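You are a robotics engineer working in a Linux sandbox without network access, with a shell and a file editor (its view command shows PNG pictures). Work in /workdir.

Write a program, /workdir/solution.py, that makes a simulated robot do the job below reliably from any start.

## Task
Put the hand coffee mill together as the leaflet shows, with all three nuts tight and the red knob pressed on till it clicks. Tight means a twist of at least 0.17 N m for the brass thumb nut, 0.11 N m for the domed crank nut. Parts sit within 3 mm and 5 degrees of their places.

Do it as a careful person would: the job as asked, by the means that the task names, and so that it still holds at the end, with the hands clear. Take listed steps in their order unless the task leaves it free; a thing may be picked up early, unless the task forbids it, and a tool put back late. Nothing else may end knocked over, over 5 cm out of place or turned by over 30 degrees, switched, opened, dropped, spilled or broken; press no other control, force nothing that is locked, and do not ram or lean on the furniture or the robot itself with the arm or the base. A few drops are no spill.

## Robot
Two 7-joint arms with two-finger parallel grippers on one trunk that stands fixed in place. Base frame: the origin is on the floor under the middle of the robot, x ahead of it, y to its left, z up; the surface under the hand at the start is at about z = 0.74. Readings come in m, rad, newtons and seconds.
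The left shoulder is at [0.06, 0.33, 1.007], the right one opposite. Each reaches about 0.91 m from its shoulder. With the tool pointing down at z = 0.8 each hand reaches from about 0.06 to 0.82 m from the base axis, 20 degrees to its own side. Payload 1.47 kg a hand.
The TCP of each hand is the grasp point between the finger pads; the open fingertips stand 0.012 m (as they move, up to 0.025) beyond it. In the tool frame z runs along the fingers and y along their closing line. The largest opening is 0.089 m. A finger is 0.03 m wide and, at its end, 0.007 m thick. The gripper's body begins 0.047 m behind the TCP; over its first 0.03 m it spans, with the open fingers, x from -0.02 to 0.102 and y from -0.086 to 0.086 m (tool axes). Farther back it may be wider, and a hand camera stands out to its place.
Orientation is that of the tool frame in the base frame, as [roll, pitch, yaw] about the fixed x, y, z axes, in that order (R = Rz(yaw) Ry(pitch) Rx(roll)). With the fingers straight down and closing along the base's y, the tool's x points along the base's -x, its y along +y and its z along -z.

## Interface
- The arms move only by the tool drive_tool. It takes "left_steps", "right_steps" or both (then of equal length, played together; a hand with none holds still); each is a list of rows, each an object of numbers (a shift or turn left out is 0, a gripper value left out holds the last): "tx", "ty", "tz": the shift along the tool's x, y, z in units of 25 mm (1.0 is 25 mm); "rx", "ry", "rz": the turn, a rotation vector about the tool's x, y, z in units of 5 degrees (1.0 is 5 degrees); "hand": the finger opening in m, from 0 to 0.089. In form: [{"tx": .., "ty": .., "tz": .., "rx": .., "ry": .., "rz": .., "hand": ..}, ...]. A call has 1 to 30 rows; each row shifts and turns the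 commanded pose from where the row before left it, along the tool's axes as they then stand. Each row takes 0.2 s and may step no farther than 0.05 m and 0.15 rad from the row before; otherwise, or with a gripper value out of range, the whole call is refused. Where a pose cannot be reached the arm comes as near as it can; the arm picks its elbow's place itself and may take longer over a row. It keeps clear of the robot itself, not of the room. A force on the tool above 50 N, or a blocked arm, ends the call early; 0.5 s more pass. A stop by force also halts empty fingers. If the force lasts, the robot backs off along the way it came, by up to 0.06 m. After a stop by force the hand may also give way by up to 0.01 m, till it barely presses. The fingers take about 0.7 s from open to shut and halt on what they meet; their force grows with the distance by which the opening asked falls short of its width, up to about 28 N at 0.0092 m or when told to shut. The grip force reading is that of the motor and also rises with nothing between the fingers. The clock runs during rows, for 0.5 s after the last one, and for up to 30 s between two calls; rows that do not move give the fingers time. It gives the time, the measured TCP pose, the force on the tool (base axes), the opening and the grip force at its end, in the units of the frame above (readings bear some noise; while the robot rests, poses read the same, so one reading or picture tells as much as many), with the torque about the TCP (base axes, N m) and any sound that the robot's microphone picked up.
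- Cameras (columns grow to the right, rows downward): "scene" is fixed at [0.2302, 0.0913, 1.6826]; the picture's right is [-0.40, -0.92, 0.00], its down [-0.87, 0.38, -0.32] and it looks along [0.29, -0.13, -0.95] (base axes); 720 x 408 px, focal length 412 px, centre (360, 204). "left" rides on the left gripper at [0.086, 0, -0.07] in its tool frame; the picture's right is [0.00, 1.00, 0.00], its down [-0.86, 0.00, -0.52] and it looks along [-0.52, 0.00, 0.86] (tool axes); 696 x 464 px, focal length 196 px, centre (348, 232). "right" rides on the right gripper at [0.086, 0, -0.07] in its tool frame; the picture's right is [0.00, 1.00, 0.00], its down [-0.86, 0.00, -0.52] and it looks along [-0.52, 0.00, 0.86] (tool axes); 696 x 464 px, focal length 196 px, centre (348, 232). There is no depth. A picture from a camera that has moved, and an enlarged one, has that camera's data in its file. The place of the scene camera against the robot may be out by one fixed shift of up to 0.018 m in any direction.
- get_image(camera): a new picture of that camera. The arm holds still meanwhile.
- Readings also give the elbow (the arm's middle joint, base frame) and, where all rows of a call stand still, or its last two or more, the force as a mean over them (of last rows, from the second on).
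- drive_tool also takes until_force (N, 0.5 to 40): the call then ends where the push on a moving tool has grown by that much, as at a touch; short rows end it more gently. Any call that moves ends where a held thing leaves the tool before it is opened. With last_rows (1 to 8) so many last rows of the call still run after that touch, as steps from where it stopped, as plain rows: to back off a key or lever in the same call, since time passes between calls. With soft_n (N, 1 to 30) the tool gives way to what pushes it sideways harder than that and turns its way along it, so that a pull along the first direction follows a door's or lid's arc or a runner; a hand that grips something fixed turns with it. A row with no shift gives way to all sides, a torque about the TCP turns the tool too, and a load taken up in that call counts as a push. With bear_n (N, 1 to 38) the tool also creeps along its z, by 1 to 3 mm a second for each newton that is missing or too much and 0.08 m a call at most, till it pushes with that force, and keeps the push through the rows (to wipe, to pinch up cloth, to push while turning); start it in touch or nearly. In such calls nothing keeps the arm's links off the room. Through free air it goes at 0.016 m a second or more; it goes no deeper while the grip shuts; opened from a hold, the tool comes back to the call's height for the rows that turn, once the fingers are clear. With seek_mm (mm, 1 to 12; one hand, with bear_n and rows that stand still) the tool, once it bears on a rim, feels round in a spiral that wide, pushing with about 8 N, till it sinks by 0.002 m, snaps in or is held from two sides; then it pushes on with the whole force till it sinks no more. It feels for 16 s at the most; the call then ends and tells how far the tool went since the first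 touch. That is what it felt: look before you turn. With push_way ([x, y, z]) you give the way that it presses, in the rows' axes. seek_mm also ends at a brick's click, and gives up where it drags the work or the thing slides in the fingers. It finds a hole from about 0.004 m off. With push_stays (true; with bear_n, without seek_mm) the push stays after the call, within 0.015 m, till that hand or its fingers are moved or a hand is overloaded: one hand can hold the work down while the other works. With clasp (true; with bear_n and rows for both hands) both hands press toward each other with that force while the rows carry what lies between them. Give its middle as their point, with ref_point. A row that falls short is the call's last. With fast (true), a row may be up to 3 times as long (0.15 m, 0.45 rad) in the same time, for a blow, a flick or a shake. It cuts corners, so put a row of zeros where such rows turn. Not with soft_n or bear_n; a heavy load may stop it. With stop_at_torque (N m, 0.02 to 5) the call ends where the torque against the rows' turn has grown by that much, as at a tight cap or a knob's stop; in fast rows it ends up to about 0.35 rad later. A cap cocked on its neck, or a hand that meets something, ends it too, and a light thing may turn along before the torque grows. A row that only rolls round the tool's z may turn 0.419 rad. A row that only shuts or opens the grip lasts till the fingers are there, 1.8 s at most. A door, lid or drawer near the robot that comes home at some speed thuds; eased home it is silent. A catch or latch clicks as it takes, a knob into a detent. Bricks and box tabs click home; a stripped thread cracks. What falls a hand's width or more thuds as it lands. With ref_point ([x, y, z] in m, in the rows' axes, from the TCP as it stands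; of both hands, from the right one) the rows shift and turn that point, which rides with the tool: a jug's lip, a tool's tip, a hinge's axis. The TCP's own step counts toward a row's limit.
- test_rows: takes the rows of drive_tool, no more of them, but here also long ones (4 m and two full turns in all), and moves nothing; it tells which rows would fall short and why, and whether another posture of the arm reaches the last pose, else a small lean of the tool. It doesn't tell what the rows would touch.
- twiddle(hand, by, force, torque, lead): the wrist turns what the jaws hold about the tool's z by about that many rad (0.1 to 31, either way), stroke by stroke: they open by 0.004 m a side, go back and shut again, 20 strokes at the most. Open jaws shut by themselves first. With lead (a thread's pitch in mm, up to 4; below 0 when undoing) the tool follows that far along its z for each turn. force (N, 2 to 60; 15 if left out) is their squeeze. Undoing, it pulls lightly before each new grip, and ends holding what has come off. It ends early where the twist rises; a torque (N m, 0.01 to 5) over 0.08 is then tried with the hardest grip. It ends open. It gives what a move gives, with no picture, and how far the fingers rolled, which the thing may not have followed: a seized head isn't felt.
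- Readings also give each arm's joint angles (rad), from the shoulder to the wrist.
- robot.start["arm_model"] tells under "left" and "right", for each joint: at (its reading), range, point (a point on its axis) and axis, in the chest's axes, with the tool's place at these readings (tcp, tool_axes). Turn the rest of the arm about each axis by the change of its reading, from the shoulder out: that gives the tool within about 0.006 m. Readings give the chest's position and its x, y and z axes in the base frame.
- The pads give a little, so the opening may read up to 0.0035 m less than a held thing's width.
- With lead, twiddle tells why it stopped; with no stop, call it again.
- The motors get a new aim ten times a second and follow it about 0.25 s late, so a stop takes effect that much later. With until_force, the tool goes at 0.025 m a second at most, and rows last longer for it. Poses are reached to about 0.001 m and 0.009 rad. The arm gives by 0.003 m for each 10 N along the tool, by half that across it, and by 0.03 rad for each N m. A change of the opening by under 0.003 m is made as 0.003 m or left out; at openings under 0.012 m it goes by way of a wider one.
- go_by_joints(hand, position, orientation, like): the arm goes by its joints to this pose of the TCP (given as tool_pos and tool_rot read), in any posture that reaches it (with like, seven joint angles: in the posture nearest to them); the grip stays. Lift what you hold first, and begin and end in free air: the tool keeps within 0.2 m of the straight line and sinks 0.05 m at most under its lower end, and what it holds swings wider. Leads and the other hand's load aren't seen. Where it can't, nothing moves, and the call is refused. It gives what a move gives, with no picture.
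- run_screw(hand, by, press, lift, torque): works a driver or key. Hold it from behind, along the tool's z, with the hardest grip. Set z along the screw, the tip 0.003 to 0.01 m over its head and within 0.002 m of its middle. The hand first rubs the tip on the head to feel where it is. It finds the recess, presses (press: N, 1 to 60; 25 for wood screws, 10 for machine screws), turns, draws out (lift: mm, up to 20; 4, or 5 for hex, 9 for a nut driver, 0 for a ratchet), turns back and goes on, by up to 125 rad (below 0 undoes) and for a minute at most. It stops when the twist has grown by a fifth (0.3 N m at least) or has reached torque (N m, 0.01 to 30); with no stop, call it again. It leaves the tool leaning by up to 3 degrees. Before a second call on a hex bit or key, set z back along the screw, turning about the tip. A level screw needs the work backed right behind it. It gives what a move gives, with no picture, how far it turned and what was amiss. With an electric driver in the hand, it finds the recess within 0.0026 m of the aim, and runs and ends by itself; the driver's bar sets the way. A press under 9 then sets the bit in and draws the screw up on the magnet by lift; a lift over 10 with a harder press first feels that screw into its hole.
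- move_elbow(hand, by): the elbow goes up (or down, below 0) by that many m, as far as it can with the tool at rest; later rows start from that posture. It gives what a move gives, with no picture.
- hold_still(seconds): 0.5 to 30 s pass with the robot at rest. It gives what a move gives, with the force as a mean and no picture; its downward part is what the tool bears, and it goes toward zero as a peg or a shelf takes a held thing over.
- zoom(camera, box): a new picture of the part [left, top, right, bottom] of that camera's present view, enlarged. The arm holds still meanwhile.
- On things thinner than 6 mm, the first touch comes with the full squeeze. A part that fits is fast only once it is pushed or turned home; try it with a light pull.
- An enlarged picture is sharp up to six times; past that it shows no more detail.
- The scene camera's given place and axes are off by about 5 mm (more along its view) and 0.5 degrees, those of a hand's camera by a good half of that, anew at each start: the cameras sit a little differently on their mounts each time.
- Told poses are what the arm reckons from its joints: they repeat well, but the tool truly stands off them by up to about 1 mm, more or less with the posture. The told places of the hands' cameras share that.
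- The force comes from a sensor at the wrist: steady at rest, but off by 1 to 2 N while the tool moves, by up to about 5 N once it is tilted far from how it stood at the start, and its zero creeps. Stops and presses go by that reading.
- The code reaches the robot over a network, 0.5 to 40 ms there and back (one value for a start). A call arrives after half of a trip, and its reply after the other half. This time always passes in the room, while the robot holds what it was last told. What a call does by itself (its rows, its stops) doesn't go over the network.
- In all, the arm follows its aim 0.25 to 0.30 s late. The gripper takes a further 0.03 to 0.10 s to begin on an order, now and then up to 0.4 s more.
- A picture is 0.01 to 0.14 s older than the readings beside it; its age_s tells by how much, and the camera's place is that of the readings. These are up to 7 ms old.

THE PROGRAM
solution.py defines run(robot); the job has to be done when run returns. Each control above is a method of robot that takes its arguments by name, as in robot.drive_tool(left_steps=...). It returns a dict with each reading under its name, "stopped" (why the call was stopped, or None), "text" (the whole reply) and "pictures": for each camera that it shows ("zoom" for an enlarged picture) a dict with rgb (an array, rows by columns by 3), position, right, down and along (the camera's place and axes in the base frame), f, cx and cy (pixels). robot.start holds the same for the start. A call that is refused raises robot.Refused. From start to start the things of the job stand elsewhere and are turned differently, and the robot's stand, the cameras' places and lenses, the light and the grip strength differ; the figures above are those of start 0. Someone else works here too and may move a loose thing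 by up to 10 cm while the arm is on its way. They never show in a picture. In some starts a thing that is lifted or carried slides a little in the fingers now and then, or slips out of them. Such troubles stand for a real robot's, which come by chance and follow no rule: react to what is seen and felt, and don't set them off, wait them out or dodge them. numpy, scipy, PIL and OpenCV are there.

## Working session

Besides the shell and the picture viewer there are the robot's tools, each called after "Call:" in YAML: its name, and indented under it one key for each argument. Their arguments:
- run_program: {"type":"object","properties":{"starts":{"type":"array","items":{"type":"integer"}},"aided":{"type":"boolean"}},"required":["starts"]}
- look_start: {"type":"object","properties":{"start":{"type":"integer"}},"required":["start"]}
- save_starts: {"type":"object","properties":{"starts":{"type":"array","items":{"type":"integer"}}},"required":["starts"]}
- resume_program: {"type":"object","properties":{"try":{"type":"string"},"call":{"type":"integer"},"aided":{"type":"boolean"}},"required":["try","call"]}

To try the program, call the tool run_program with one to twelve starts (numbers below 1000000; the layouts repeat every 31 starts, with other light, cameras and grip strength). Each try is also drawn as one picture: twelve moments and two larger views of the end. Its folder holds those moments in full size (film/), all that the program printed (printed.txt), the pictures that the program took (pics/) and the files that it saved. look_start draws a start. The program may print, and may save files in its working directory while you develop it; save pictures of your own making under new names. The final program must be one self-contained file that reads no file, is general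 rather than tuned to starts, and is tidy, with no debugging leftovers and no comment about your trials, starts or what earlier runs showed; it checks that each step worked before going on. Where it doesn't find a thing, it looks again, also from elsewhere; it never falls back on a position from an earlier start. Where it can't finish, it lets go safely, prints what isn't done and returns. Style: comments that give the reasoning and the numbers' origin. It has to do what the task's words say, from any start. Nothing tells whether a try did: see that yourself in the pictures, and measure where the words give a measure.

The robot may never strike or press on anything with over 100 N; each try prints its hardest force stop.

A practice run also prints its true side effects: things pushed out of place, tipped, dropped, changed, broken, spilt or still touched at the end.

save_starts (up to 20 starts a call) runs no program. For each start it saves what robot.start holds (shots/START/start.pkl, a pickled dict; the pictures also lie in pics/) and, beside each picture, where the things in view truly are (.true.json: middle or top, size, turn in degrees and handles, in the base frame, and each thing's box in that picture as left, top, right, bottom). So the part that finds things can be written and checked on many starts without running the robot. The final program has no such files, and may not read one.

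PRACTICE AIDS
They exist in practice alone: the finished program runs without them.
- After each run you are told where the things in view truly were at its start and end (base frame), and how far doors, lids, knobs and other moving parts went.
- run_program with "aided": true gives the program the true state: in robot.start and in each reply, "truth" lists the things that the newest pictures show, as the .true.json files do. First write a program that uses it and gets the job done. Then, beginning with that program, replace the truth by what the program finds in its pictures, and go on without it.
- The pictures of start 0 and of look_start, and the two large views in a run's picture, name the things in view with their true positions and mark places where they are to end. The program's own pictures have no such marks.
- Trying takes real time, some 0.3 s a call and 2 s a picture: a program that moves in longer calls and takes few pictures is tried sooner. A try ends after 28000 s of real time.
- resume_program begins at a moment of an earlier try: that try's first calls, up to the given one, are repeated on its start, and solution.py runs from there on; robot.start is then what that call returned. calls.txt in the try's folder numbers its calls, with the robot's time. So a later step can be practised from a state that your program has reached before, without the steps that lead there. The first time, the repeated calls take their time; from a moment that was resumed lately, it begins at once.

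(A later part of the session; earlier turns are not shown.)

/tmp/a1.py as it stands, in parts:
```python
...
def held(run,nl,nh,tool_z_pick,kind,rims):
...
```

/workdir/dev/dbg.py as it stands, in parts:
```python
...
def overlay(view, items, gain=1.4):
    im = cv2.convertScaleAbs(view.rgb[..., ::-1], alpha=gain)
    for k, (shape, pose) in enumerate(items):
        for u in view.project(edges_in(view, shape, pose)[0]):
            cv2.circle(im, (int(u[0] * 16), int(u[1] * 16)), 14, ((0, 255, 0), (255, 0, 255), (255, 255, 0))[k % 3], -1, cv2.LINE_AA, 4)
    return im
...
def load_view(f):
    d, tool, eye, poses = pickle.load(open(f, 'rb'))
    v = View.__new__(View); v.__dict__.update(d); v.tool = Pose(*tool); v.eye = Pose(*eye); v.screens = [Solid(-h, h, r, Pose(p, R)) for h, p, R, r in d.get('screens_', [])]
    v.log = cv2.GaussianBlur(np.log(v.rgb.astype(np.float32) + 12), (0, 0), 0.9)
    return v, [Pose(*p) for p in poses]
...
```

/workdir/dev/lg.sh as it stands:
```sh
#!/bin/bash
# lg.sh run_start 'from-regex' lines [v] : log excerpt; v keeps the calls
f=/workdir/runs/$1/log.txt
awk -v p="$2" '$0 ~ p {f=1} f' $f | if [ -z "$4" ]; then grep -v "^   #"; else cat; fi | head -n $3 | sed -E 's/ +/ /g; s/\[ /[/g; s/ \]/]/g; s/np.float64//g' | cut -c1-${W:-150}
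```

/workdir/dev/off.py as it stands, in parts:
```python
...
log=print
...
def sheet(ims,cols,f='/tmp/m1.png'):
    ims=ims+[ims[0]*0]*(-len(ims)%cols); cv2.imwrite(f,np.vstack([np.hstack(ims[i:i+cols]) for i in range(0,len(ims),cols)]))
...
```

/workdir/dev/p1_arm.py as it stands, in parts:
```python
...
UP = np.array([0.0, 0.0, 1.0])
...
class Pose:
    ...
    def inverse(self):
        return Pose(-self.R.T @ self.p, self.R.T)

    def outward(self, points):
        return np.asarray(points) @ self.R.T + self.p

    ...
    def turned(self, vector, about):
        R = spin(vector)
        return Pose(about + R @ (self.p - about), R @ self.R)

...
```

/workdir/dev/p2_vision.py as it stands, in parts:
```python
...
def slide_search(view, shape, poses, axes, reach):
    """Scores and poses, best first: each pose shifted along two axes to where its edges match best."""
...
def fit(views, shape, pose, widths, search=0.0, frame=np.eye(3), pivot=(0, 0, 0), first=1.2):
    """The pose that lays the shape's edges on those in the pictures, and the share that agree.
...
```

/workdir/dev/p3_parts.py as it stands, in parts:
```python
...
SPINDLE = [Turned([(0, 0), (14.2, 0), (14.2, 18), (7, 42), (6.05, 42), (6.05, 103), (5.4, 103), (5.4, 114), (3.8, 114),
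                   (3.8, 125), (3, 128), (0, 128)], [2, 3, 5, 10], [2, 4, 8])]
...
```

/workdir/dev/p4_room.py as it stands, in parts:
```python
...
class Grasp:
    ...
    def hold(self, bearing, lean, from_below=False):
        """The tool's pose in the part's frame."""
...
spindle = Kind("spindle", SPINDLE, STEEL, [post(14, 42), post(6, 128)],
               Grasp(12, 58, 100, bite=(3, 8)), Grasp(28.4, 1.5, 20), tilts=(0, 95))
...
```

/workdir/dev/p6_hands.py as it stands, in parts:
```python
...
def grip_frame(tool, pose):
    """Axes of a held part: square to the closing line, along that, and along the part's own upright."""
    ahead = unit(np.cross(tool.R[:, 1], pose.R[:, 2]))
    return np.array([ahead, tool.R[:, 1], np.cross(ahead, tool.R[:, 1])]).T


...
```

```bash
cd /workdir; grep -n -A22 "TROUBLE stand the spindle in the spindle does not go in" runs/051_start165/log.txt | sed -E 's/ +/ /g' | cut -c1-170;  grep -n -B12 -A8 "TROUBLE tighten the second" runs/051_start165/log.txt | sed -E 's/ +/ /g' | cut -c1-200; grep -h "gauge spindle" runs/04[3-9]*/log.txt runs/051*/log.txt | sed -E 's/ +/ /g' | awk '{print}' | sed -E 's/.*sup//' | sort | awk '{printf "%s;", $0}' | cut -c1-2500
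```

```text
473:TROUBLE stand the spindle in the spindle does not go in 
474- #267 t462.9 r drive 12 {'until_force': 10} p[ 714.1 9. 1006.3] F[-0.1, 0.2, -2.0] M[-0.03, -0.04, -0.02] w10.0
475- T burr spindle [707. 4. 946.] -32.0 [ 28. 28. 128.]
476- #268 t465.8 r go_by 0 p[332.5 118.6 891.6] F[0.0, 0.4, -1.6] M[-0.1, 0.01, -0.03] w10.0
477- T burr spindle [328. 117. 830.] -62.0 [ 28. 28. 128.]
478- #269 t467.9 r drive 10 {'until_force': 5} p[333.8 118.9 864.5] F[0.0, 0.1, -1.2] M[-0.11, 0.04, -0.02] w10.0 stopped in row 8 (right hand): TOUCH
479- T burr spindle [328. 117. 804.] -62.0 [ 28. 28. 128.]
480- #270 t468.9 r drive 1 p[333.8 119. 864.6] F[0.4, 0.5, 0.2] M[-0.11, 0.07, -0.04] w21.6
481- T burr spindle [383. 133. 750.] -82.0 [ 28. 28. 128.]
482- T red crank knob [504. 1. 754.] -64.0 [28. 28. 38.]
483- #271 t470.2 r drive 4 p[332.8 118.1 924.8] F[0.0, 0.4, 0.5] M[-0.1, 0.04, -0.03] w21.6
484- T burr spindle [383. 131. 750.] -82.0 [ 28. 28. 128.]
485- T red crank knob [542. -75. 754.] -64.0 [28. 28. 38.]
486- #272 t472.6 r go_by 0 p[ 520.3 -35.1 1046.3] F[0.0, 0.2, 0.4] M[-0.07, 0.03, -0.03] w21.6
487-mill? [719.24 16.17 740. ] 0.3 match 0.69 sup 0.57
488-== stand the spindle in call 274 clock 472.6 real 938 cpu 106
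489-plan spindle 3.7 ('right', 12, 30, 180)
490- #275 t480.2 r go_by 0 p[343.8 105.7 938.5] F[0.2, 0.3, -0.7] M[-0.07, 0.08, 0.01] w21.6
491- #276 t481.1 r go_by 0 p[351.8 118.5 888.1] F[-0.1, 0.1, -0.4] M[-0.02, 0.0, -0.01] w21.6
492- #277 t481.8 r drive 1 p[351.7 118.5 887.9] F[0.0, 0.5, -0.4] M[-0.09, 0.03, 0.03] w21.6
493-look spindle [339.23 123.35 740. ] [-0.98 4.76 0. ] 0.0 sup 0.32 colour 0.86 [0.32 0.21 0.25]
494-TROUBLE stand the spindle in the spindle is not where it was 
495- #279 t483.0 r drive 1 p[351.6 118.4 888. ] F[0.0, 0.3, -0.4] M[-0.06, 0.03, 0.01] w27.5
722- #462 t843.8 l drive 1 p[662.4 64.4 866.6] F[0.4, 0.2, -0.7] M[-0.02, 0.0, -0.02] w29.7
723- #463 t844.8 l drive 1 p[662.7 65.3 866.6] F[0.5, 0.0, -0.5] M[0.01, 0.02, -0.01] w33.5
724- #464 t846.2 l drive 4 p[662.9 63.8 907.1] F[0.6, -0.1, -0.8] M[0.02, 0.0, 0.0] w33.5
725-== tighten the second thumb nut call 464 clock 846.2 real 1633 cpu 166
726-plan thumb nut 4.5 ('right', 24.2, 30, -8)
727- #465 t850.5 l go_by 0 p[ 309.6 400.3 1070.5] F[0.6, 0.3, -0.6] M[-0.01, 0.04, -0.01] w33.5
728- #466 t853.1 r go_by 0 p[ 521.4 -109.8 943.9] F[0.1, 0.1, -0.1] M[-0.05, 0.01, -0.02] w69.7
729- #467 t854.2 r go_by 0 p[551.7 -95.2 834.5] F[0.4, 0.7, 0.2] M[-0.12, 0.08, -0.07] w69.7
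730- #468 t855.4 r drive 1 p[551.3 -95.2 834.2] F[-0.1, 0.5, 0.1] M[-0.09, 0.0, -0.04] w34.3
731-look thumb nut [557.72 -95.69 740. ] [0.85 0.96 0. ] 0.0 sup 0.68 colour 0.99 [0.68 0.69 0.67]
732- #470 t856.4 r drive 1 p[551.8 -95. 824.1] F[-0.1, 0.4, 0.1] M[-0.08, -0.02, -0.03] w34.3
733- #471 t858.6 r drive 10 {'until_force': 6} p[553.3 -95.1 794.9] F[0.5, 0.1, 0.8] M[-0.04, 0.01, -0.02] w34.3 stopped in row 9 (right hand): TOUCH
734:TROUBLE tighten the second thumb nut the fingers met something above the thumb nut 
735- #472 t859.6 r drive 1 p[552.3 -95. 795.4] F[0.3, -0.2, 0.9] M[-0.02, 0.03, -0.01] w40.5
736- #473 t862.6 r drive 12 {'until_force': 10} p[551.9 -95.8 854.4] F[0.0, 0.6, -0.6] M[-0.11, -0.04, -0.06] w40.5
737- T red crank knob [539. -71. 754.] -63.0 [28. 28. 38.]
738- #474 t864.9 r go_by 0 p[ 520.7 -35. 1045.8] F[0.0, -0.1, -0.3] M[-0.01, -0.01, 0.0] w40.5
739-mill? [717.69 16.93 740. ] -0.1 match 0.48 sup 0.55
740- #477 t870.0 r go_by 0 p[518.6 -95.8 965.8] F[-0.1, 0.4, -0.1] M[-0.11, -0.01, -0.04] w40.5
741- #478 t872.0 r drive 1 p[518.3 -95.7 966.3] F[-0.1, 0.4, 0.0] M[-0.09, -0.01, -0.05] w88.3
742-search thumb nut 0.69 [558. -97. 749.] 0.54 [558. -97. 750.] 0.51 [561. -99. 751.] 0.49 [718. 133. 751.]
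--
744- #482 t881.5 r go_by 0 p[ 451. -252.5 860.9] F[0.1, 0.4, -0.3] M[-0.05, 0.02, -0.03] w88.3
745- #484 t886.7 r go_by 0 p[370.5 -86.1 861.6] F[-0.2, 0.4, -0.2] M[-0.09, -0.05, -0.03] w88.3
746-identify 1:134/0.65 0:130/0.64 1:121/0.65 155:120/0.46
747-inspect thumb nut [557.56 -96.04 749.5 ] tilt 0 sup 0.65 colour 0.99
748-== tighten the second thumb nut call 485 clock 886.7 real 1732 cpu 196
749-plan thumb nut 4.5 ('right', 24.2, 30, -7)
750- #486 t908.6 r go_by 0 p[552.4 -95.7 834.1] F[-0.1, 0.6, -0.1] M[-0.11, -0.03, -0.06] w88.3
751- #487 t909.8 r drive 1 p[552.2 -95.6 834.2] F[0.2, 0.3, -0.1] M[-0.07, 0.02, -0.04] w34.3
752-look thumb nut [557.84 -96.28 740. ] [ 0.28 -0.24 0. ] 0.0 sup 0.72 colour 0.99 [0.72 0.73 0.74]
753- #489 t910.7 r drive 1 p[552.6 -95.2 824.6] F[-0.1, 0.2, -0.2] M[-0.07, -0.02, -0.03] w34.3
754- #490 t913.2 r drive 10 {'until_force': 6} p[552.8 -96.1 789.1] F[0.0, 0.5, -0.1] M[-0.11, -0.01, -0.06] w34.3 stopped in row 10 (right hand): TOUCH
755- T red crank knob [523. -51. 754.] -55.0 [28. 28. 38.]
756:TROUBLE tighten the second thumb nut the fingers met something above the thumb nut 
757- #491 t914.2 r drive 1 p[552.5 -95.7 790.1] F[-0.1, 0.2, -0.1] M[-0.07, -0.03, -0.03] w40.5
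758- T red crank knob [516. -41. 754.] 126.0 [28. 28. 38.]
759- #492 t917.3 r drive 12 {'until_force': 10} p[552.5 -95.6 849.7] F[0.1, 0.3, -0.2] M[-0.08, -0.01, -0.03] w40.5
760- #493 t918.9 r go_by 0 p[ 520.2 -34.4 1046.8] F[0.0, 0.2, -0.2] M[-0.05, -0.01, -0.03] w40.5
761-mill? [717.69 18.24 740. ] 0.1 match 0.48 sup 0.53
762- #496 t922.8 r go_by 0 p[518.6 -96.3 966.6] F[0.1, 0.7, -0.1] M[-0.14, 0.0, -0.06] w40.5
763- #497 t924.1 r drive 1 p[518.7 -96.2 966.5] F[-0.1, 0.6, 0.1] M[-0.12, -0.01, -0.06] w88.3
764-search thumb nut 0.65 [558. -96. 749.] 0.50 [558. -96. 750.] 0.46 [561. -97. 751.] 0.44 [717. 135. 751.]
 [0.25 0.36 0.38 0.35] SLID; [0.26 0.37 0.29 0.29] SLID; [0.27 0.47 0.39 0.47] SLID; [0.29 0.47 0.4 0.46] SLID; [0.33 0.33 0.29 0.31] ; [0.33 0.41 0.54 0.39] SLID; [0.39 0.4 0.43 0.3 ] ; [0.41 0.37 0.35 0.29] ; [0.42 0.54 0.53 0.49] SLID; [0.45 0.46 0.37 0.36] ; [0.47 0.44 0.41 0.36] ; [0.47 0.48 0.44 0.38] ; [0.47 0.51 0.41 0.38] ; [0.48 0.54 0.42 0.43] ; [0.5 0.36 0.5 0.52] ; [0.5 0.49 0.39 0.31] ; [0.5 0.5 0.29 0.26] ; [0.5 0.5 0.42 0.32] ; [0.5 0.54 0.48 0.47] ; [0.51 0.52 0.36 0.42] ; [0.51 0.54 0.4 0.34] ; [0.52 0.55 0.4 0.37] ; [0.53 0.52 0.48 0.5 ] ; [0.54 0.53 0.39 0.39] ; [0.54 0.54 0.4 0.48] ; [0.54 0.54 0.41 0.41] ; [0.54 0.56 0.43 0.44] ; [0.55 0.55 0.39 0.44] ; [0.55 0.55 0.42 0.37] ; [0.55 0.55 0.46 0.49] ; [0.55 0.56 0.5 0.38] ; [0.56 0.5 0.51 0.44] ; [0.56 0.56 0.41 0.44] ; [0.57 0.52 0.42 0.35] ; [0.57 0.56 0.42 0.52] ; [0.57 0.59 0.4 0.43] ; [0.57 0.59 0.43 0.46] ; [0.58 0.56 0.41 0.39] ; [0.59 0.54 0.35 0.42] ; [0.59 0.57 0.45 0.39] ; [0.59 0.64 0.43 0.39] ; [0.6 0.53 0.38 0.37] ; [0.6 0.54 0.49 0.47] ; [0.6 0.6 0.44 0.46] ; [0.61 0.46 0.58 0.54] ; [0.61 0.59 0.46 0.41] ; [0.61 0.61 0.49 0.4 ] ; [0.61 0.62 0.58 0.44] ; [0.62 0.58 0.5 0.46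] ; [0.62 0.62 0.39 0.34] ; [0.62 0.62 0.49 0.39] ; [0.62 0.64 0.51 0.37] ; [0.63 0.58 0.53 0.46] ; [0.63 0.59 0.41 0.43] ; [0.63 0.61 0.5 0.47] ; [0.63 0.63 0.44 0.43] ; [0.63 0.64 0.38 0.46] ; [0.64 0.56 0.4 0.48] ; [0.64 0.64 0.46 0.32] ; [0.64 0.65 0.51 0.59] ; [0.65 0.65 0.5 0.49] ; [0.65 0.68 0.51 0.49] ; [0.65 0.68 0.54 0.44] ; [0.67 0.63 0.67 0.68] ; [0.76 0.78 0.69 0.75] ;
```

```bash
cd /workdir; W=170 dev/lg.sh 051_start155 '== lead the drawer' 120 v | grep -A24 -B14 "sits badly"; grep -c . /dev/null; ls runs/051_start165/ov | grep held.jpg | head -20 | tr '\n' ' '; grep -n "^gauge" runs/051_start165/log.txt | head -16 | cut -c1-40
```

```text
== lead the drawer into its slot call 39 clock 62.7 real 156 cpu 30
plan drawer 4.4 ('right', 65, 30, -11)
 #40 t70.3 l go_by 0 p[309.7 400.1 1069.9] F[0.3, -0.1, 0.0] M[0.01, 0.03, 0.01] w88.4
 #41 t72.3 r go_by 0 p[529.8 -247.2 1041.8] F[0.1, -0.2, -0.4] M[0.02, -0.01, 0.0] w88.8
 #42 t74.8 r go_by 0 p[526. 127.8 831.7] F[-0.6, 0.2, 0.1] M[-0.04, -0.05, -0.01] w88.8
 #43 t76.6 r drive 1 p[525.3 128.9 831.5] F[-0.3, 0.1, -0.2] M[-0.03, -0.04, -0.01] w74.8
look drawer [534.74 126.9 740.] [1.82 -0.32 0.] -0.1 sup 0.84 colour 0.91 [0.84 0.84 0.84 0.47 0.56 0.68]
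 #45 t78.1 r drive 1 p[527.5 128.3 822.3] F[-0.3, 0.1, 0.2] M[-0.01, -0.02, -0.02] w74.8
 #46 t80.8 r drive 11 {'until_force': 6} p[527.1 128.4 772.2] F[0.0, -0.1, 0.2] M[0.0, 0.03, 0.0] w74.8
look drawer [535.05 126.79 740.] [0.3 -0.12 0.] 0.0 sup 0.79 colour 0.91 [0.79 0.79]
 #48 t82.6 r drive 1 p[526.8 128.2 771.7] F[-0.1, -0.2, 0.0] M[0.0, 0.0, -0.01] w64.8
 #49 t84.3 r drive 5 p[526.5 128.1 832.5] F[0.1, -0.4, 0.1] M[0.05, 0.02, 0.01] w20.4 stopped in row 5 (right hand): the held thing left the tool; the commanded pose is n
 T grounds drawer [555. 121. 759.] -101.0 [65. 111. 39.]
gauge drawer [8.26 0.06 -9.34] [-0.51 -175.27 -6.42] sup [0.19 0.28 0.3 0.28] SLID
TROUBLE lead the drawer into its slot the drawer sits badly in the fingers 
 #51 t88.2 r drive 12 {'until_force': 10} p[526.7 128.1 892.] F[-0.1, -0.2, 0.0] M[0.02, -0.01, 0.01] w0.0
TROUBLE lead the drawer into its slot the drawer slipped out of the fingers 
 #52 t91.1 r drive 12 {'until_force': 10} p[527.1 127.8 951.6] F[-0.3, 0.0, 0.0] M[-0.02, -0.03, -0.01] w0.0
 #53 t93.5 r go_by 0 p[520.7 -34.4 1045.7] F[-0.2, -0.1, 0.2] M[0.01, 0.0, -0.02] w0.0
mill? [668.65 -34.54 740.] 0.2 match 0.71 sup 0.90
 #56 t95.6 r go_by 0 p[526.6 122.1 965.8] F[-0.3, -0.3, -0.5] M[0.04, -0.06, 0.0] w0.0
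 #57 t97.7 r drive 1 p[526.5 120.9 965.9] F[-0.2, -0.2, -0.2] M[0.02, -0.03, 0.0] w88.8
search drawer 0.63 [629. -116. 796.] 0.56 [560. 120. 759.] 0.51 [620. -42. 881.] 0.50 [578. 116. 759.]
 #59 t110.2 r go_by 0 p[589.8 -114.5 957.8] F[-0.4, -0.4, 0.0] M[0.04, -0.03, 0.01] w88.8
 #61 t112.1 r go_by 0 p[504.6 -246.6 957.4] F[-0.1, -0.4, -0.5] M[0.04, -0.03, 0.0] w88.8
 #63 t114.2 r go_by 0 p[489.8 -249.4 1007.7] F[-0.3, -0.2, -0.1] M[0.02, -0.02, 0.0] w88.8
 #64 t116.0 r go_by 0 p[622.8 -286.6 957.3] F[-0.2, -0.3, -0.2] M[0.04, -0.01, -0.02] w88.8
identify 91:21/0.36 175:15/0.33 3:8/0.31 90:7/0.27
inspect drawer [648.99 -127.99 796.54] tilt 91 sup 0.36 colour 0.03
 #66 t149.3 r go_by 0 p[520.3 119.9 921.5] F[-0.2, 0.2, 0.0] M[-0.02, 0.0, -0.03] w88.8
 #68 t152.1 r go_by 0 p[309.9 -399.8 1070.] F[-0.5, 0.0, 0.2] M[0.0, -0.06, -0.02] w88.8
 #69 t154.1 l go_by 0 p[438.3 261. 921.] F[0.0, -0.4, 0.5] M[0.06, 0.03, 0.04] w88.4
 #71 t156.1 l go_by 0 p[560. 298.4 921.1] F[0.3, -0.4, 0.1] M[0.05, 0.04, 0.02] w88.4
identify 0:512/0.82 1:456/0.80 1:453/0.79 0:337/0.64
inspect drawer [555.38 120.82 759.] tilt 0 sup 0.82 colour 0.90
== lead the drawer into its slot call 72 clock 156.1 real 464 cpu 154
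plan drawer 4.4 ('right', 65, 30, -11)
 #73 t188.2 l go_by 0 p[309.3 400.7 1069.6] F[0.1, -0.1, 0.2] M[0.02, 0.02, 0.01] w88.4
 #74 t190.1 r go_by 0 p[525.3 -245.9 1040.7] F[-0.2, 0.4, -0.3] M[-0.06, -0.04, -0.01] w88.8
0
025_held.jpg 028_held.jpg 031_held.jpg 032_held.jpg 037_held.jpg 038_held.jpg 043_held.jpg 048_held.jpg 049_held.jpg 062_held.jpg 069_held.jpg 070_held.jpg 075_held.jpg 076_held.jpg 081_held.jpg 082_held.jpg 111_held.jpg 112_held.jpg 127_held.jpg 128_held.jpg 95:gauge thumb nut [-0.13 -0.08  0.31] [
115:gauge crank [ 0.34  0.27 -1.68] [-0.
135:gauge drawer [-0.58 -0.04 -0.62] [ 0
142:gauge drawer [ 0.08  0.03 -0.19] [ 0
181:gauge ring burr [-0.14 -0.08 -1.22] 
186:gauge ring burr [-0.12  0.03  0.19] 
240:gauge spindle [-1.48  0.04 -5.82] [ 
269:gauge spindle [-4.2   0.05 -6.78] [ 
274:gauge spindle [0.62 0.01 4.69] [ 0. 
521:gauge spindle [1.27 0.08 0.12] [-0. 
557:gauge spindle [-0.82 -0.12 -0.27] [ 
562:gauge spindle [ 0.09 -0.1   0.53] [ 
586:gauge hopper [-0.21  0.03 -0.74] [ 0
589:gauge hopper [-0.19 -0.02 -5.46] [ 0
614:gauge thumb nut [-0.11 -0.02  0.17] 
617:gauge thumb nut [ 0.73  0.05 -0.18] 
```

```bash
cd /workdir/dev; cat > t13.py <<'E'
from off import *
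import off,re
g=spindle.grasps[0]; ims=[]
def test(f):
    view,(p,)=load_view(f); lean=np.arccos(-view.tool.R[2,2]); guess=view.tool@g.hold(0,lean).inverse(); frame=grip_frame(view.tool,guess); kind=spindle; pivot=g.pivot
    out=[]
    for drop in np.arange(0,70,7):
        tipped=[(guess-drop*UP).turned(frame@[0,tip,0],guess.outward(pivot)) for tip in (0,-0.08,0.08,-0.17,0.17)]
        r=slide_search(view,kind.shape,tipped,frame.T[[0,2]],8)
        fits=[fit([view],kind.shape,pose,[2,0.4,1.2,0,0.035,0],frame=frame,pivot=pivot) for _,pose in r[:2]]
        pose,s=max(fits,key=lambda x:x[1]); out.append((s,r[0][0],(guess.p-pose.p)[2],pose))
    print(f[14:],' '.join('%.0f:%.2f/%.2f'%(d,s,m) for s,m,d,_ in out))
    return view,max(out,key=lambda x:x[0])[3],guess
for d in sorted(glob.glob('/workdir/runs/051_start16[056]')+glob.glob('/workdir/runs/048_start9[3467]')):
    kinds=[l.split()[1] for l in open(d+'/log.txt') if l.startswith('gauge')]
    for k,f in zip(kinds,sorted(glob.glob(d+'/ov/*held.pkl'))):
        if k=='spindle':
            v,p,guess=test(f)
            if '165' in d: ims.append(cv2.resize(overlay(v,[(SPINDLE,p)]),(540,360)))
sheet(ims,3)
E
python3 t13.py
```

```text
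048_start93/ov/029_held.pkl -2:0.48/0.47 -1:0.48/0.43 5:0.33/0.39 18:0.30/0.31 22:0.33/0.31 36:0.42/0.29 38:0.42/0.27 40:0.46/0.25 64:0.28/0.20 60:0.32/0.19
048_start93/ov/030_held.pkl 1:0.56/0.50 1:0.53/0.46 6:0.42/0.44 14:0.52/0.42 26:0.51/0.42 36:0.50/0.41 42:0.50/0.38 49:0.47/0.37 55:0.50/0.33 65:0.44/0.33
048_start94/ov/032_held.pkl 0:0.60/0.58 -0:0.58/0.53 4:0.35/0.40 21:0.46/0.40 30:0.55/0.40 34:0.52/0.35 36:0.55/0.30 44:0.42/0.27 56:0.38/0.27 62:0.42/0.27
048_start94/ov/033_held.pkl -0:0.58/0.57 0:0.60/0.53 15:0.62/0.32 27:0.43/0.32 26:0.61/0.31 27:0.45/0.29 46:0.48/0.30 49:0.50/0.33 55:0.48/0.32 65:0.43/0.32
048_start96/ov/042_held.pkl -0:0.58/0.52 -0:0.61/0.48 16:0.37/0.36 19:0.38/0.38 30:0.38/0.36 30:0.39/0.36 36:0.47/0.33 57:0.44/0.29 57:0.41/0.31 59:0.40/0.29
048_start96/ov/043_held.pkl 0:0.62/0.51 0:0.61/0.46 7:0.50/0.40 17:0.55/0.37 27:0.50/0.35 35:0.52/0.30 49:0.49/0.31 49:0.46/0.33 51:0.48/0.31 56:0.49/0.32
048_start97/ov/032_held.pkl -1:0.48/0.53 -0:0.52/0.51 6:0.42/0.38 23:0.36/0.35 25:0.37/0.34 37:0.46/0.32 36:0.45/0.29 41:0.48/0.28 63:0.47/0.27 65:0.48/0.26
048_start97/ov/033_held.pkl -0:0.53/0.53 0:0.55/0.52 13:0.42/0.41 17:0.43/0.40 25:0.58/0.39 29:0.61/0.36 41:0.40/0.33 57:0.49/0.31 57:0.50/0.33 62:0.38/0.33
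051_start160/ov/032_held.pkl -1:0.58/0.49 -0:0.63/0.44 10:0.54/0.39 13:0.52/0.34 20:0.37/0.34 29:0.51/0.35 34:0.36/0.33 42:0.34/0.29 49:0.41/0.26 55:0.42/0.26
051_start160/ov/033_held.pkl -3:0.53/0.50 -0:0.52/0.46 6:0.50/0.36 24:0.57/0.32 21:0.49/0.31 35:0.59/0.33 40:0.56/0.27 48:0.59/0.28 55:0.56/0.28 60:0.46/0.29
051_start165/ov/043_held.pkl -1:0.37/0.48 4:0.39/0.52 8:0.43/0.56 15:0.45/0.56 20:0.33/0.51 36:0.37/0.48 38:0.38/0.51 41:0.37/0.47 52:0.52/0.37 55:0.52/0.33
051_start165/ov/048_held.pkl 8:0.39/0.43 7:0.42/0.45 10:0.39/0.45 14:0.39/0.42 19:0.34/0.34 36:0.56/0.31 37:0.54/0.29 44:0.56/0.29 62:0.57/0.27 60:0.59/0.26
051_start165/ov/049_held.pkl -3:0.45/0.46 6:0.46/0.44 5:0.54/0.40 13:0.50/0.35 25:0.50/0.32 27:0.47/0.29 48:0.66/0.30 54:0.63/0.35 55:0.64/0.36 60:0.63/0.36
051_start165/ov/062_held.pkl -4:0.38/0.38 -1:0.47/0.32 -1:0.47/0.29 33:0.29/0.21 36:0.32/0.30 36:0.31/0.30 36:0.27/0.27 54:0.30/0.26 56:0.36/0.31 59:0.33/0.29
051_start165/ov/069_held.pkl -0:0.50/0.53 -0:0.49/0.49 6:0.45/0.40 12:0.47/0.36 19:0.43/0.32 27:0.34/0.27 39:0.28/0.25 47:0.33/0.21 54:0.35/0.22 61:0.39/0.18
051_start165/ov/070_held.pkl -0:0.55/0.46 -0:0.54/0.44 4:0.46/0.40 28:0.47/0.39 32:0.49/0.38 32:0.52/0.34 43:0.46/0.36 46:0.51/0.34 50:0.49/0.35 61:0.47/0.36
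051_start166/ov/029_held.pkl -2:0.54/0.58 -1:0.51/0.53 4:0.33/0.43 11:0.39/0.38 22:0.39/0.38 35:0.36/0.34 41:0.39/0.33 43:0.41/0.30 48:0.40/0.26 64:0.34/0.21
051_start166/ov/030_held.pkl -2:0.55/0.53 -1:0.58/0.51 5:0.49/0.39 18:0.52/0.35 31:0.49/0.34 37:0.58/0.33 38:0.58/0.34 41:0.55/0.32 48:0.53/0.31 64:0.37/0.29
```

View /tmp/m1.png

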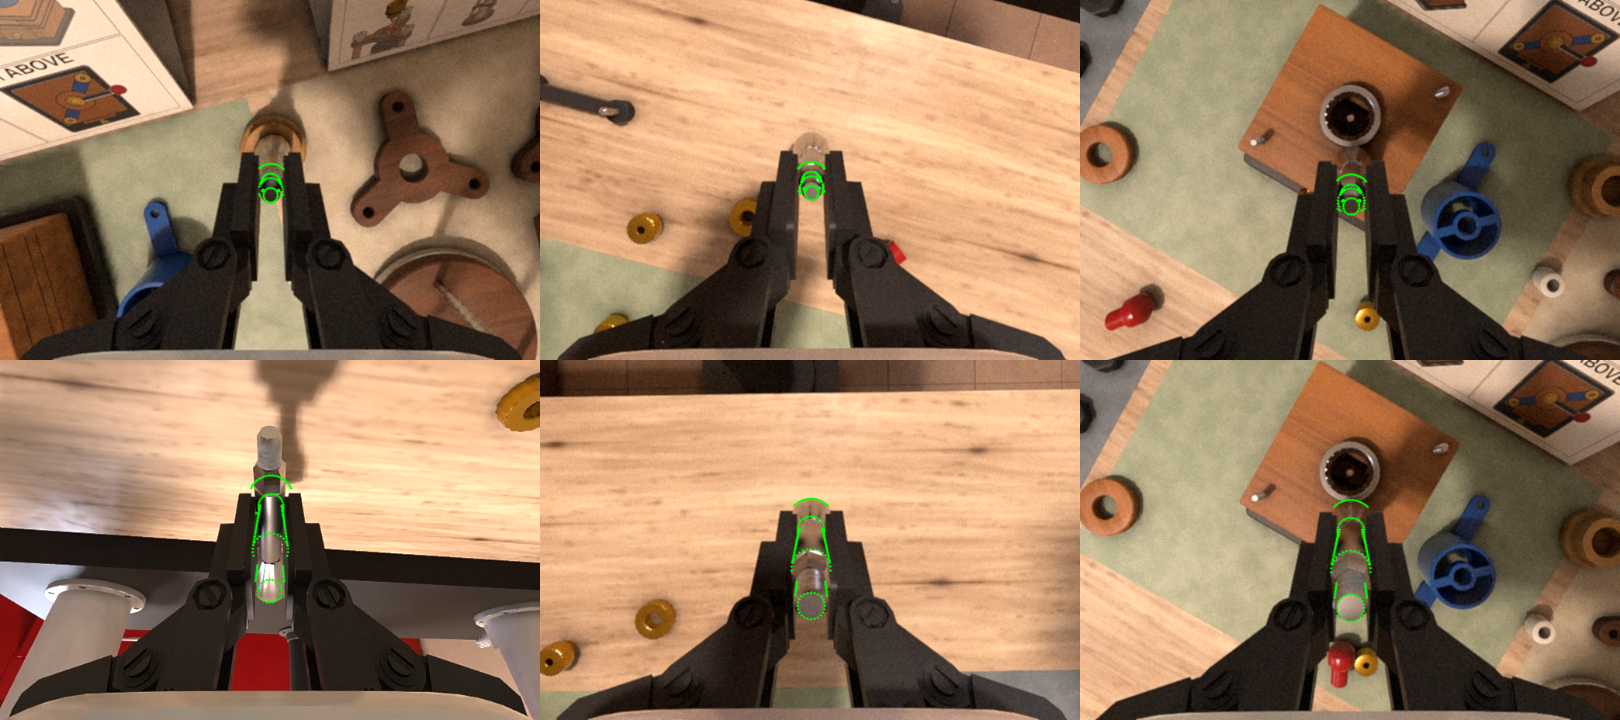

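```bash
cd /workdir; ls; ls dev; wc -l dev/p*.py; cat dev/final.sh; cat dev/build.sh
```

```text
__pycache__
dev
pics
runs
shots
solution.py
start0
a1.py
a2.py
base.py
build.sh
cal.py
cal2.py
cal3.py
cams37.pkl
camtruth.pkl
d1.py
d2.py
d3.py
dbg.py
e1.py
e2.py
e3.py
e4.py
e5.py
ed.py
final.sh
fing.pkl
fing.py
fing2.py
g1.py
g2.py
g3.py
ident.py
lay.py
lg.sh
m1.py
m2.py
m3.py
meas.py
mont.py
off.py
old
p1_arm.py
p2_vision.py
p3_parts.py
p4_room.py
p5_find.py
p6_hands.py
p7_bench.py
p8_job.py
t1.py
t10.py
t11.py
t12.py
t13.py
t2.py
t3.py
t4.py
t5.py
t6.py
t7.py
t8.py
t9.py
truth.py
x0.py
x1.py
x2.py
x3.py
x4.py
x5.py
x6.py
x7.py
x8.py
x9.py
   291 dev/p1_arm.py
   343 dev/p2_vision.py
    58 dev/p3_parts.py
   230 dev/p4_room.py
   139 dev/p5_find.py
   300 dev/p6_hands.py
   370 dev/p7_bench.py
   372 dev/p8_job.py
  2103 total
#!/bin/bash
# final.sh : the self-contained program, without the development lines
cd /workdir/dev
cat p[1-9]_*.py | grep -v '# DEV$' | sed 's/except self.robot.Refused as e:/except self.robot.Refused:/' > ../solution.py && python3 -m py_compile ../solution.py && wc -l ../solution.py
grep -nE '\blog\(|show\(|DEV|pickle|open\(' ../solution.py | grep -v 'np.log('
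#!/bin/bash
# build.sh ['RESUME="..."; LAST=3'] : development build
cd /workdir/dev
(cat p[1-9]_*.py dbg.py truth.py; echo "$1") > ../solution.py && python3 -m py_compile ../solution.py && wc -l ../solution.py
```

```bash
cd /workdir; for k in 156 157 158 159; do echo "=== $k"; grep -E '^(CASE|LIES|DONE|FAILED|TROUBLE|drag|hand over|TIME|CRASH)' runs/051_start$k/log.txt | cut -c1-200 | head -50; done
```

```text
=== 156
CASE crank roll from [-133.  141.  110.]
LIES crank [-167.  135.   12.] tilt 90
drag crank [50.  0.  0.] [555.89 147.94 860.44]
drag crank [50.  0.  0.] [556.2  147.07 860.49]
drag crank [50.  0.  0.] [556.23 147.31 860.04]
drag crank [50.  0.  0.] [556.43 147.27 859.72]
drag crank [50.  0.  0.] [556.37 147.43 860.36]
drag crank [50.  0.  0.] [556.08 147.19 860.49]
drag crank [50.  0.  0.] [556.26 147.39 859.91]
drag crank [50.  0.  0.] [556.01 147.22 861.07]
TROUBLE the fingers cannot get at the crank 
drag crank [50.  0.  0.] [555.78 147.5  860.61]
drag crank [50.  0.  0.] [556.04 148.2  860.44]
drag crank [50.  0.  0.] [555.95 147.39 860.42]
drag crank [50.  0.  0.] [556.3  146.94 859.56]
drag crank [50.  0.  0.] [555.51 147.15 860.41]
drag crank [50.  0.  0.] [556.41 147.62 860.44]
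drag crank [50.  0.  0.] [556.68 147.47 860.44]
TIME OUT
=== 157
TROUBLE throwing the drawer slipped out of the fingers
CASE drawer roll from [-213.  162.   79.]
LIES drawer [-218.  155.   19.] tilt 0
TROUBLE the drawer sits badly in the fingers 
TROUBLE the drawer slipped out of the fingers 
DONE drawer roll calls 53
CASE drawer over from [ 15. -88. 211.]
LIES drawer [  43. -149.   25.] tilt 169
hand over right 3.417150647400974 [ 0.69  0.7  -0.17] [-0.48 -0.48 -0.73] [ 1.12  0.25 -0.53  2.81 -0.2  -1.32  0.15] [0.3  0.31 0.   1.42 0.66 1.76 1.1 ]
DONE drawer over calls 63
CASE drawer near from [-126.  154.  101.]
LIES drawer [-143.  101.   19.] tilt 0
DONE drawer near calls 43
CASE drawer fly from [-83.  64. 150.]
LIES drawer [-138.   -5.   32.] tilt 90
drag drawer [ 19.13 -46.19   0.  ] [531.15 -35.86 829.52]
drag drawer [-35.36  35.36   0.  ] [554.57 -87.37 829.47]
drag drawer [50.  0.  0.] [520.36 -47.4  829.02]
drag drawer [-19.13  46.19   0.  ] [566.03 -48.81 810.97]
drag drawer [ 0. 50.  0.] [536.1  -19.48 801.99]
drag drawer [ 0. 50.  0.] [537.76   4.27 801.99]
TIME OUT
=== 158
CASE bush tip from [-139. -119.   80.]
LIES bush [-186. -250.   12.] tilt 91
TROUBLE the right arm did not get to [ 86. 181. 905.] 
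TROUBLE the right arm did not get to [ 86. 182. 904.] 
DONE bush tip calls 119
CASE collar tip from [-137.  114.   80.]
LIES collar [-184.   64.   16.] tilt 91
DONE collar tip calls 85
CASE domed nut tip from [-167.  -31.  250.]
LIES domed nut [-75. -36.  23.] tilt 0
TROUBLE no hand has room at [599.  29. 804.] 
TROUBLE no hand has room at [599.  29. 804.] 
TROUBLE no hand has room at [599.  29. 804.] 
FAILED domed nut tip
CASE thumb nut fly from [ -31. -141.  128.]
TROUBLE max() iterable argument is empty CRASH Traceback (most recent call last):
TROUBLE max() iterable argument is empty CRASH Traceback (most recent call last):
TROUBLE max() iterable argument is empty CRASH Traceback (most recent call last):
FAILED thumb nut fly
CASE bush fly from [-100.  -33.  163.]
LIES bush [-383.   -1.   11.] tilt 0
TROUBLE the fingers did not close on the bush 
DONE bush fly calls 148
CASE spindle fly from [-109.   46.  150.]
LIES spindle [-61. 146.  11.] tilt 95
TROUBLE the spindle is not between the fingers 
TIME OUT
=== 159
TROUBLE throwing the hopper sits badly in the fingers
CASE hopper over from [ -36. -144.   25.]
TROUBLE the hopper slipped out of the fingers 
DONE hopper over calls 32
CASE ring burr over from [-118. -118.  250.]
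LIES ring burr [-270.   93.   22.] tilt 90
DONE ring burr over calls 95
CASE crank over from [ -65. -126.  210.]
LIES crank [-212. -179.   11.] tilt 90
drag crank [-35.36  35.36   0.  ] [ 493.44 -113.35  860.44]
drag crank [-35.36  35.36   0.  ] [ 493.86 -112.01  859.76]
drag crank [-35.36  35.36   0.  ] [ 494.1  -112.08  859.22]
drag crank [-35.36  35.36   0.  ] [ 493.78 -111.86  859.52]
TIME OUT
```

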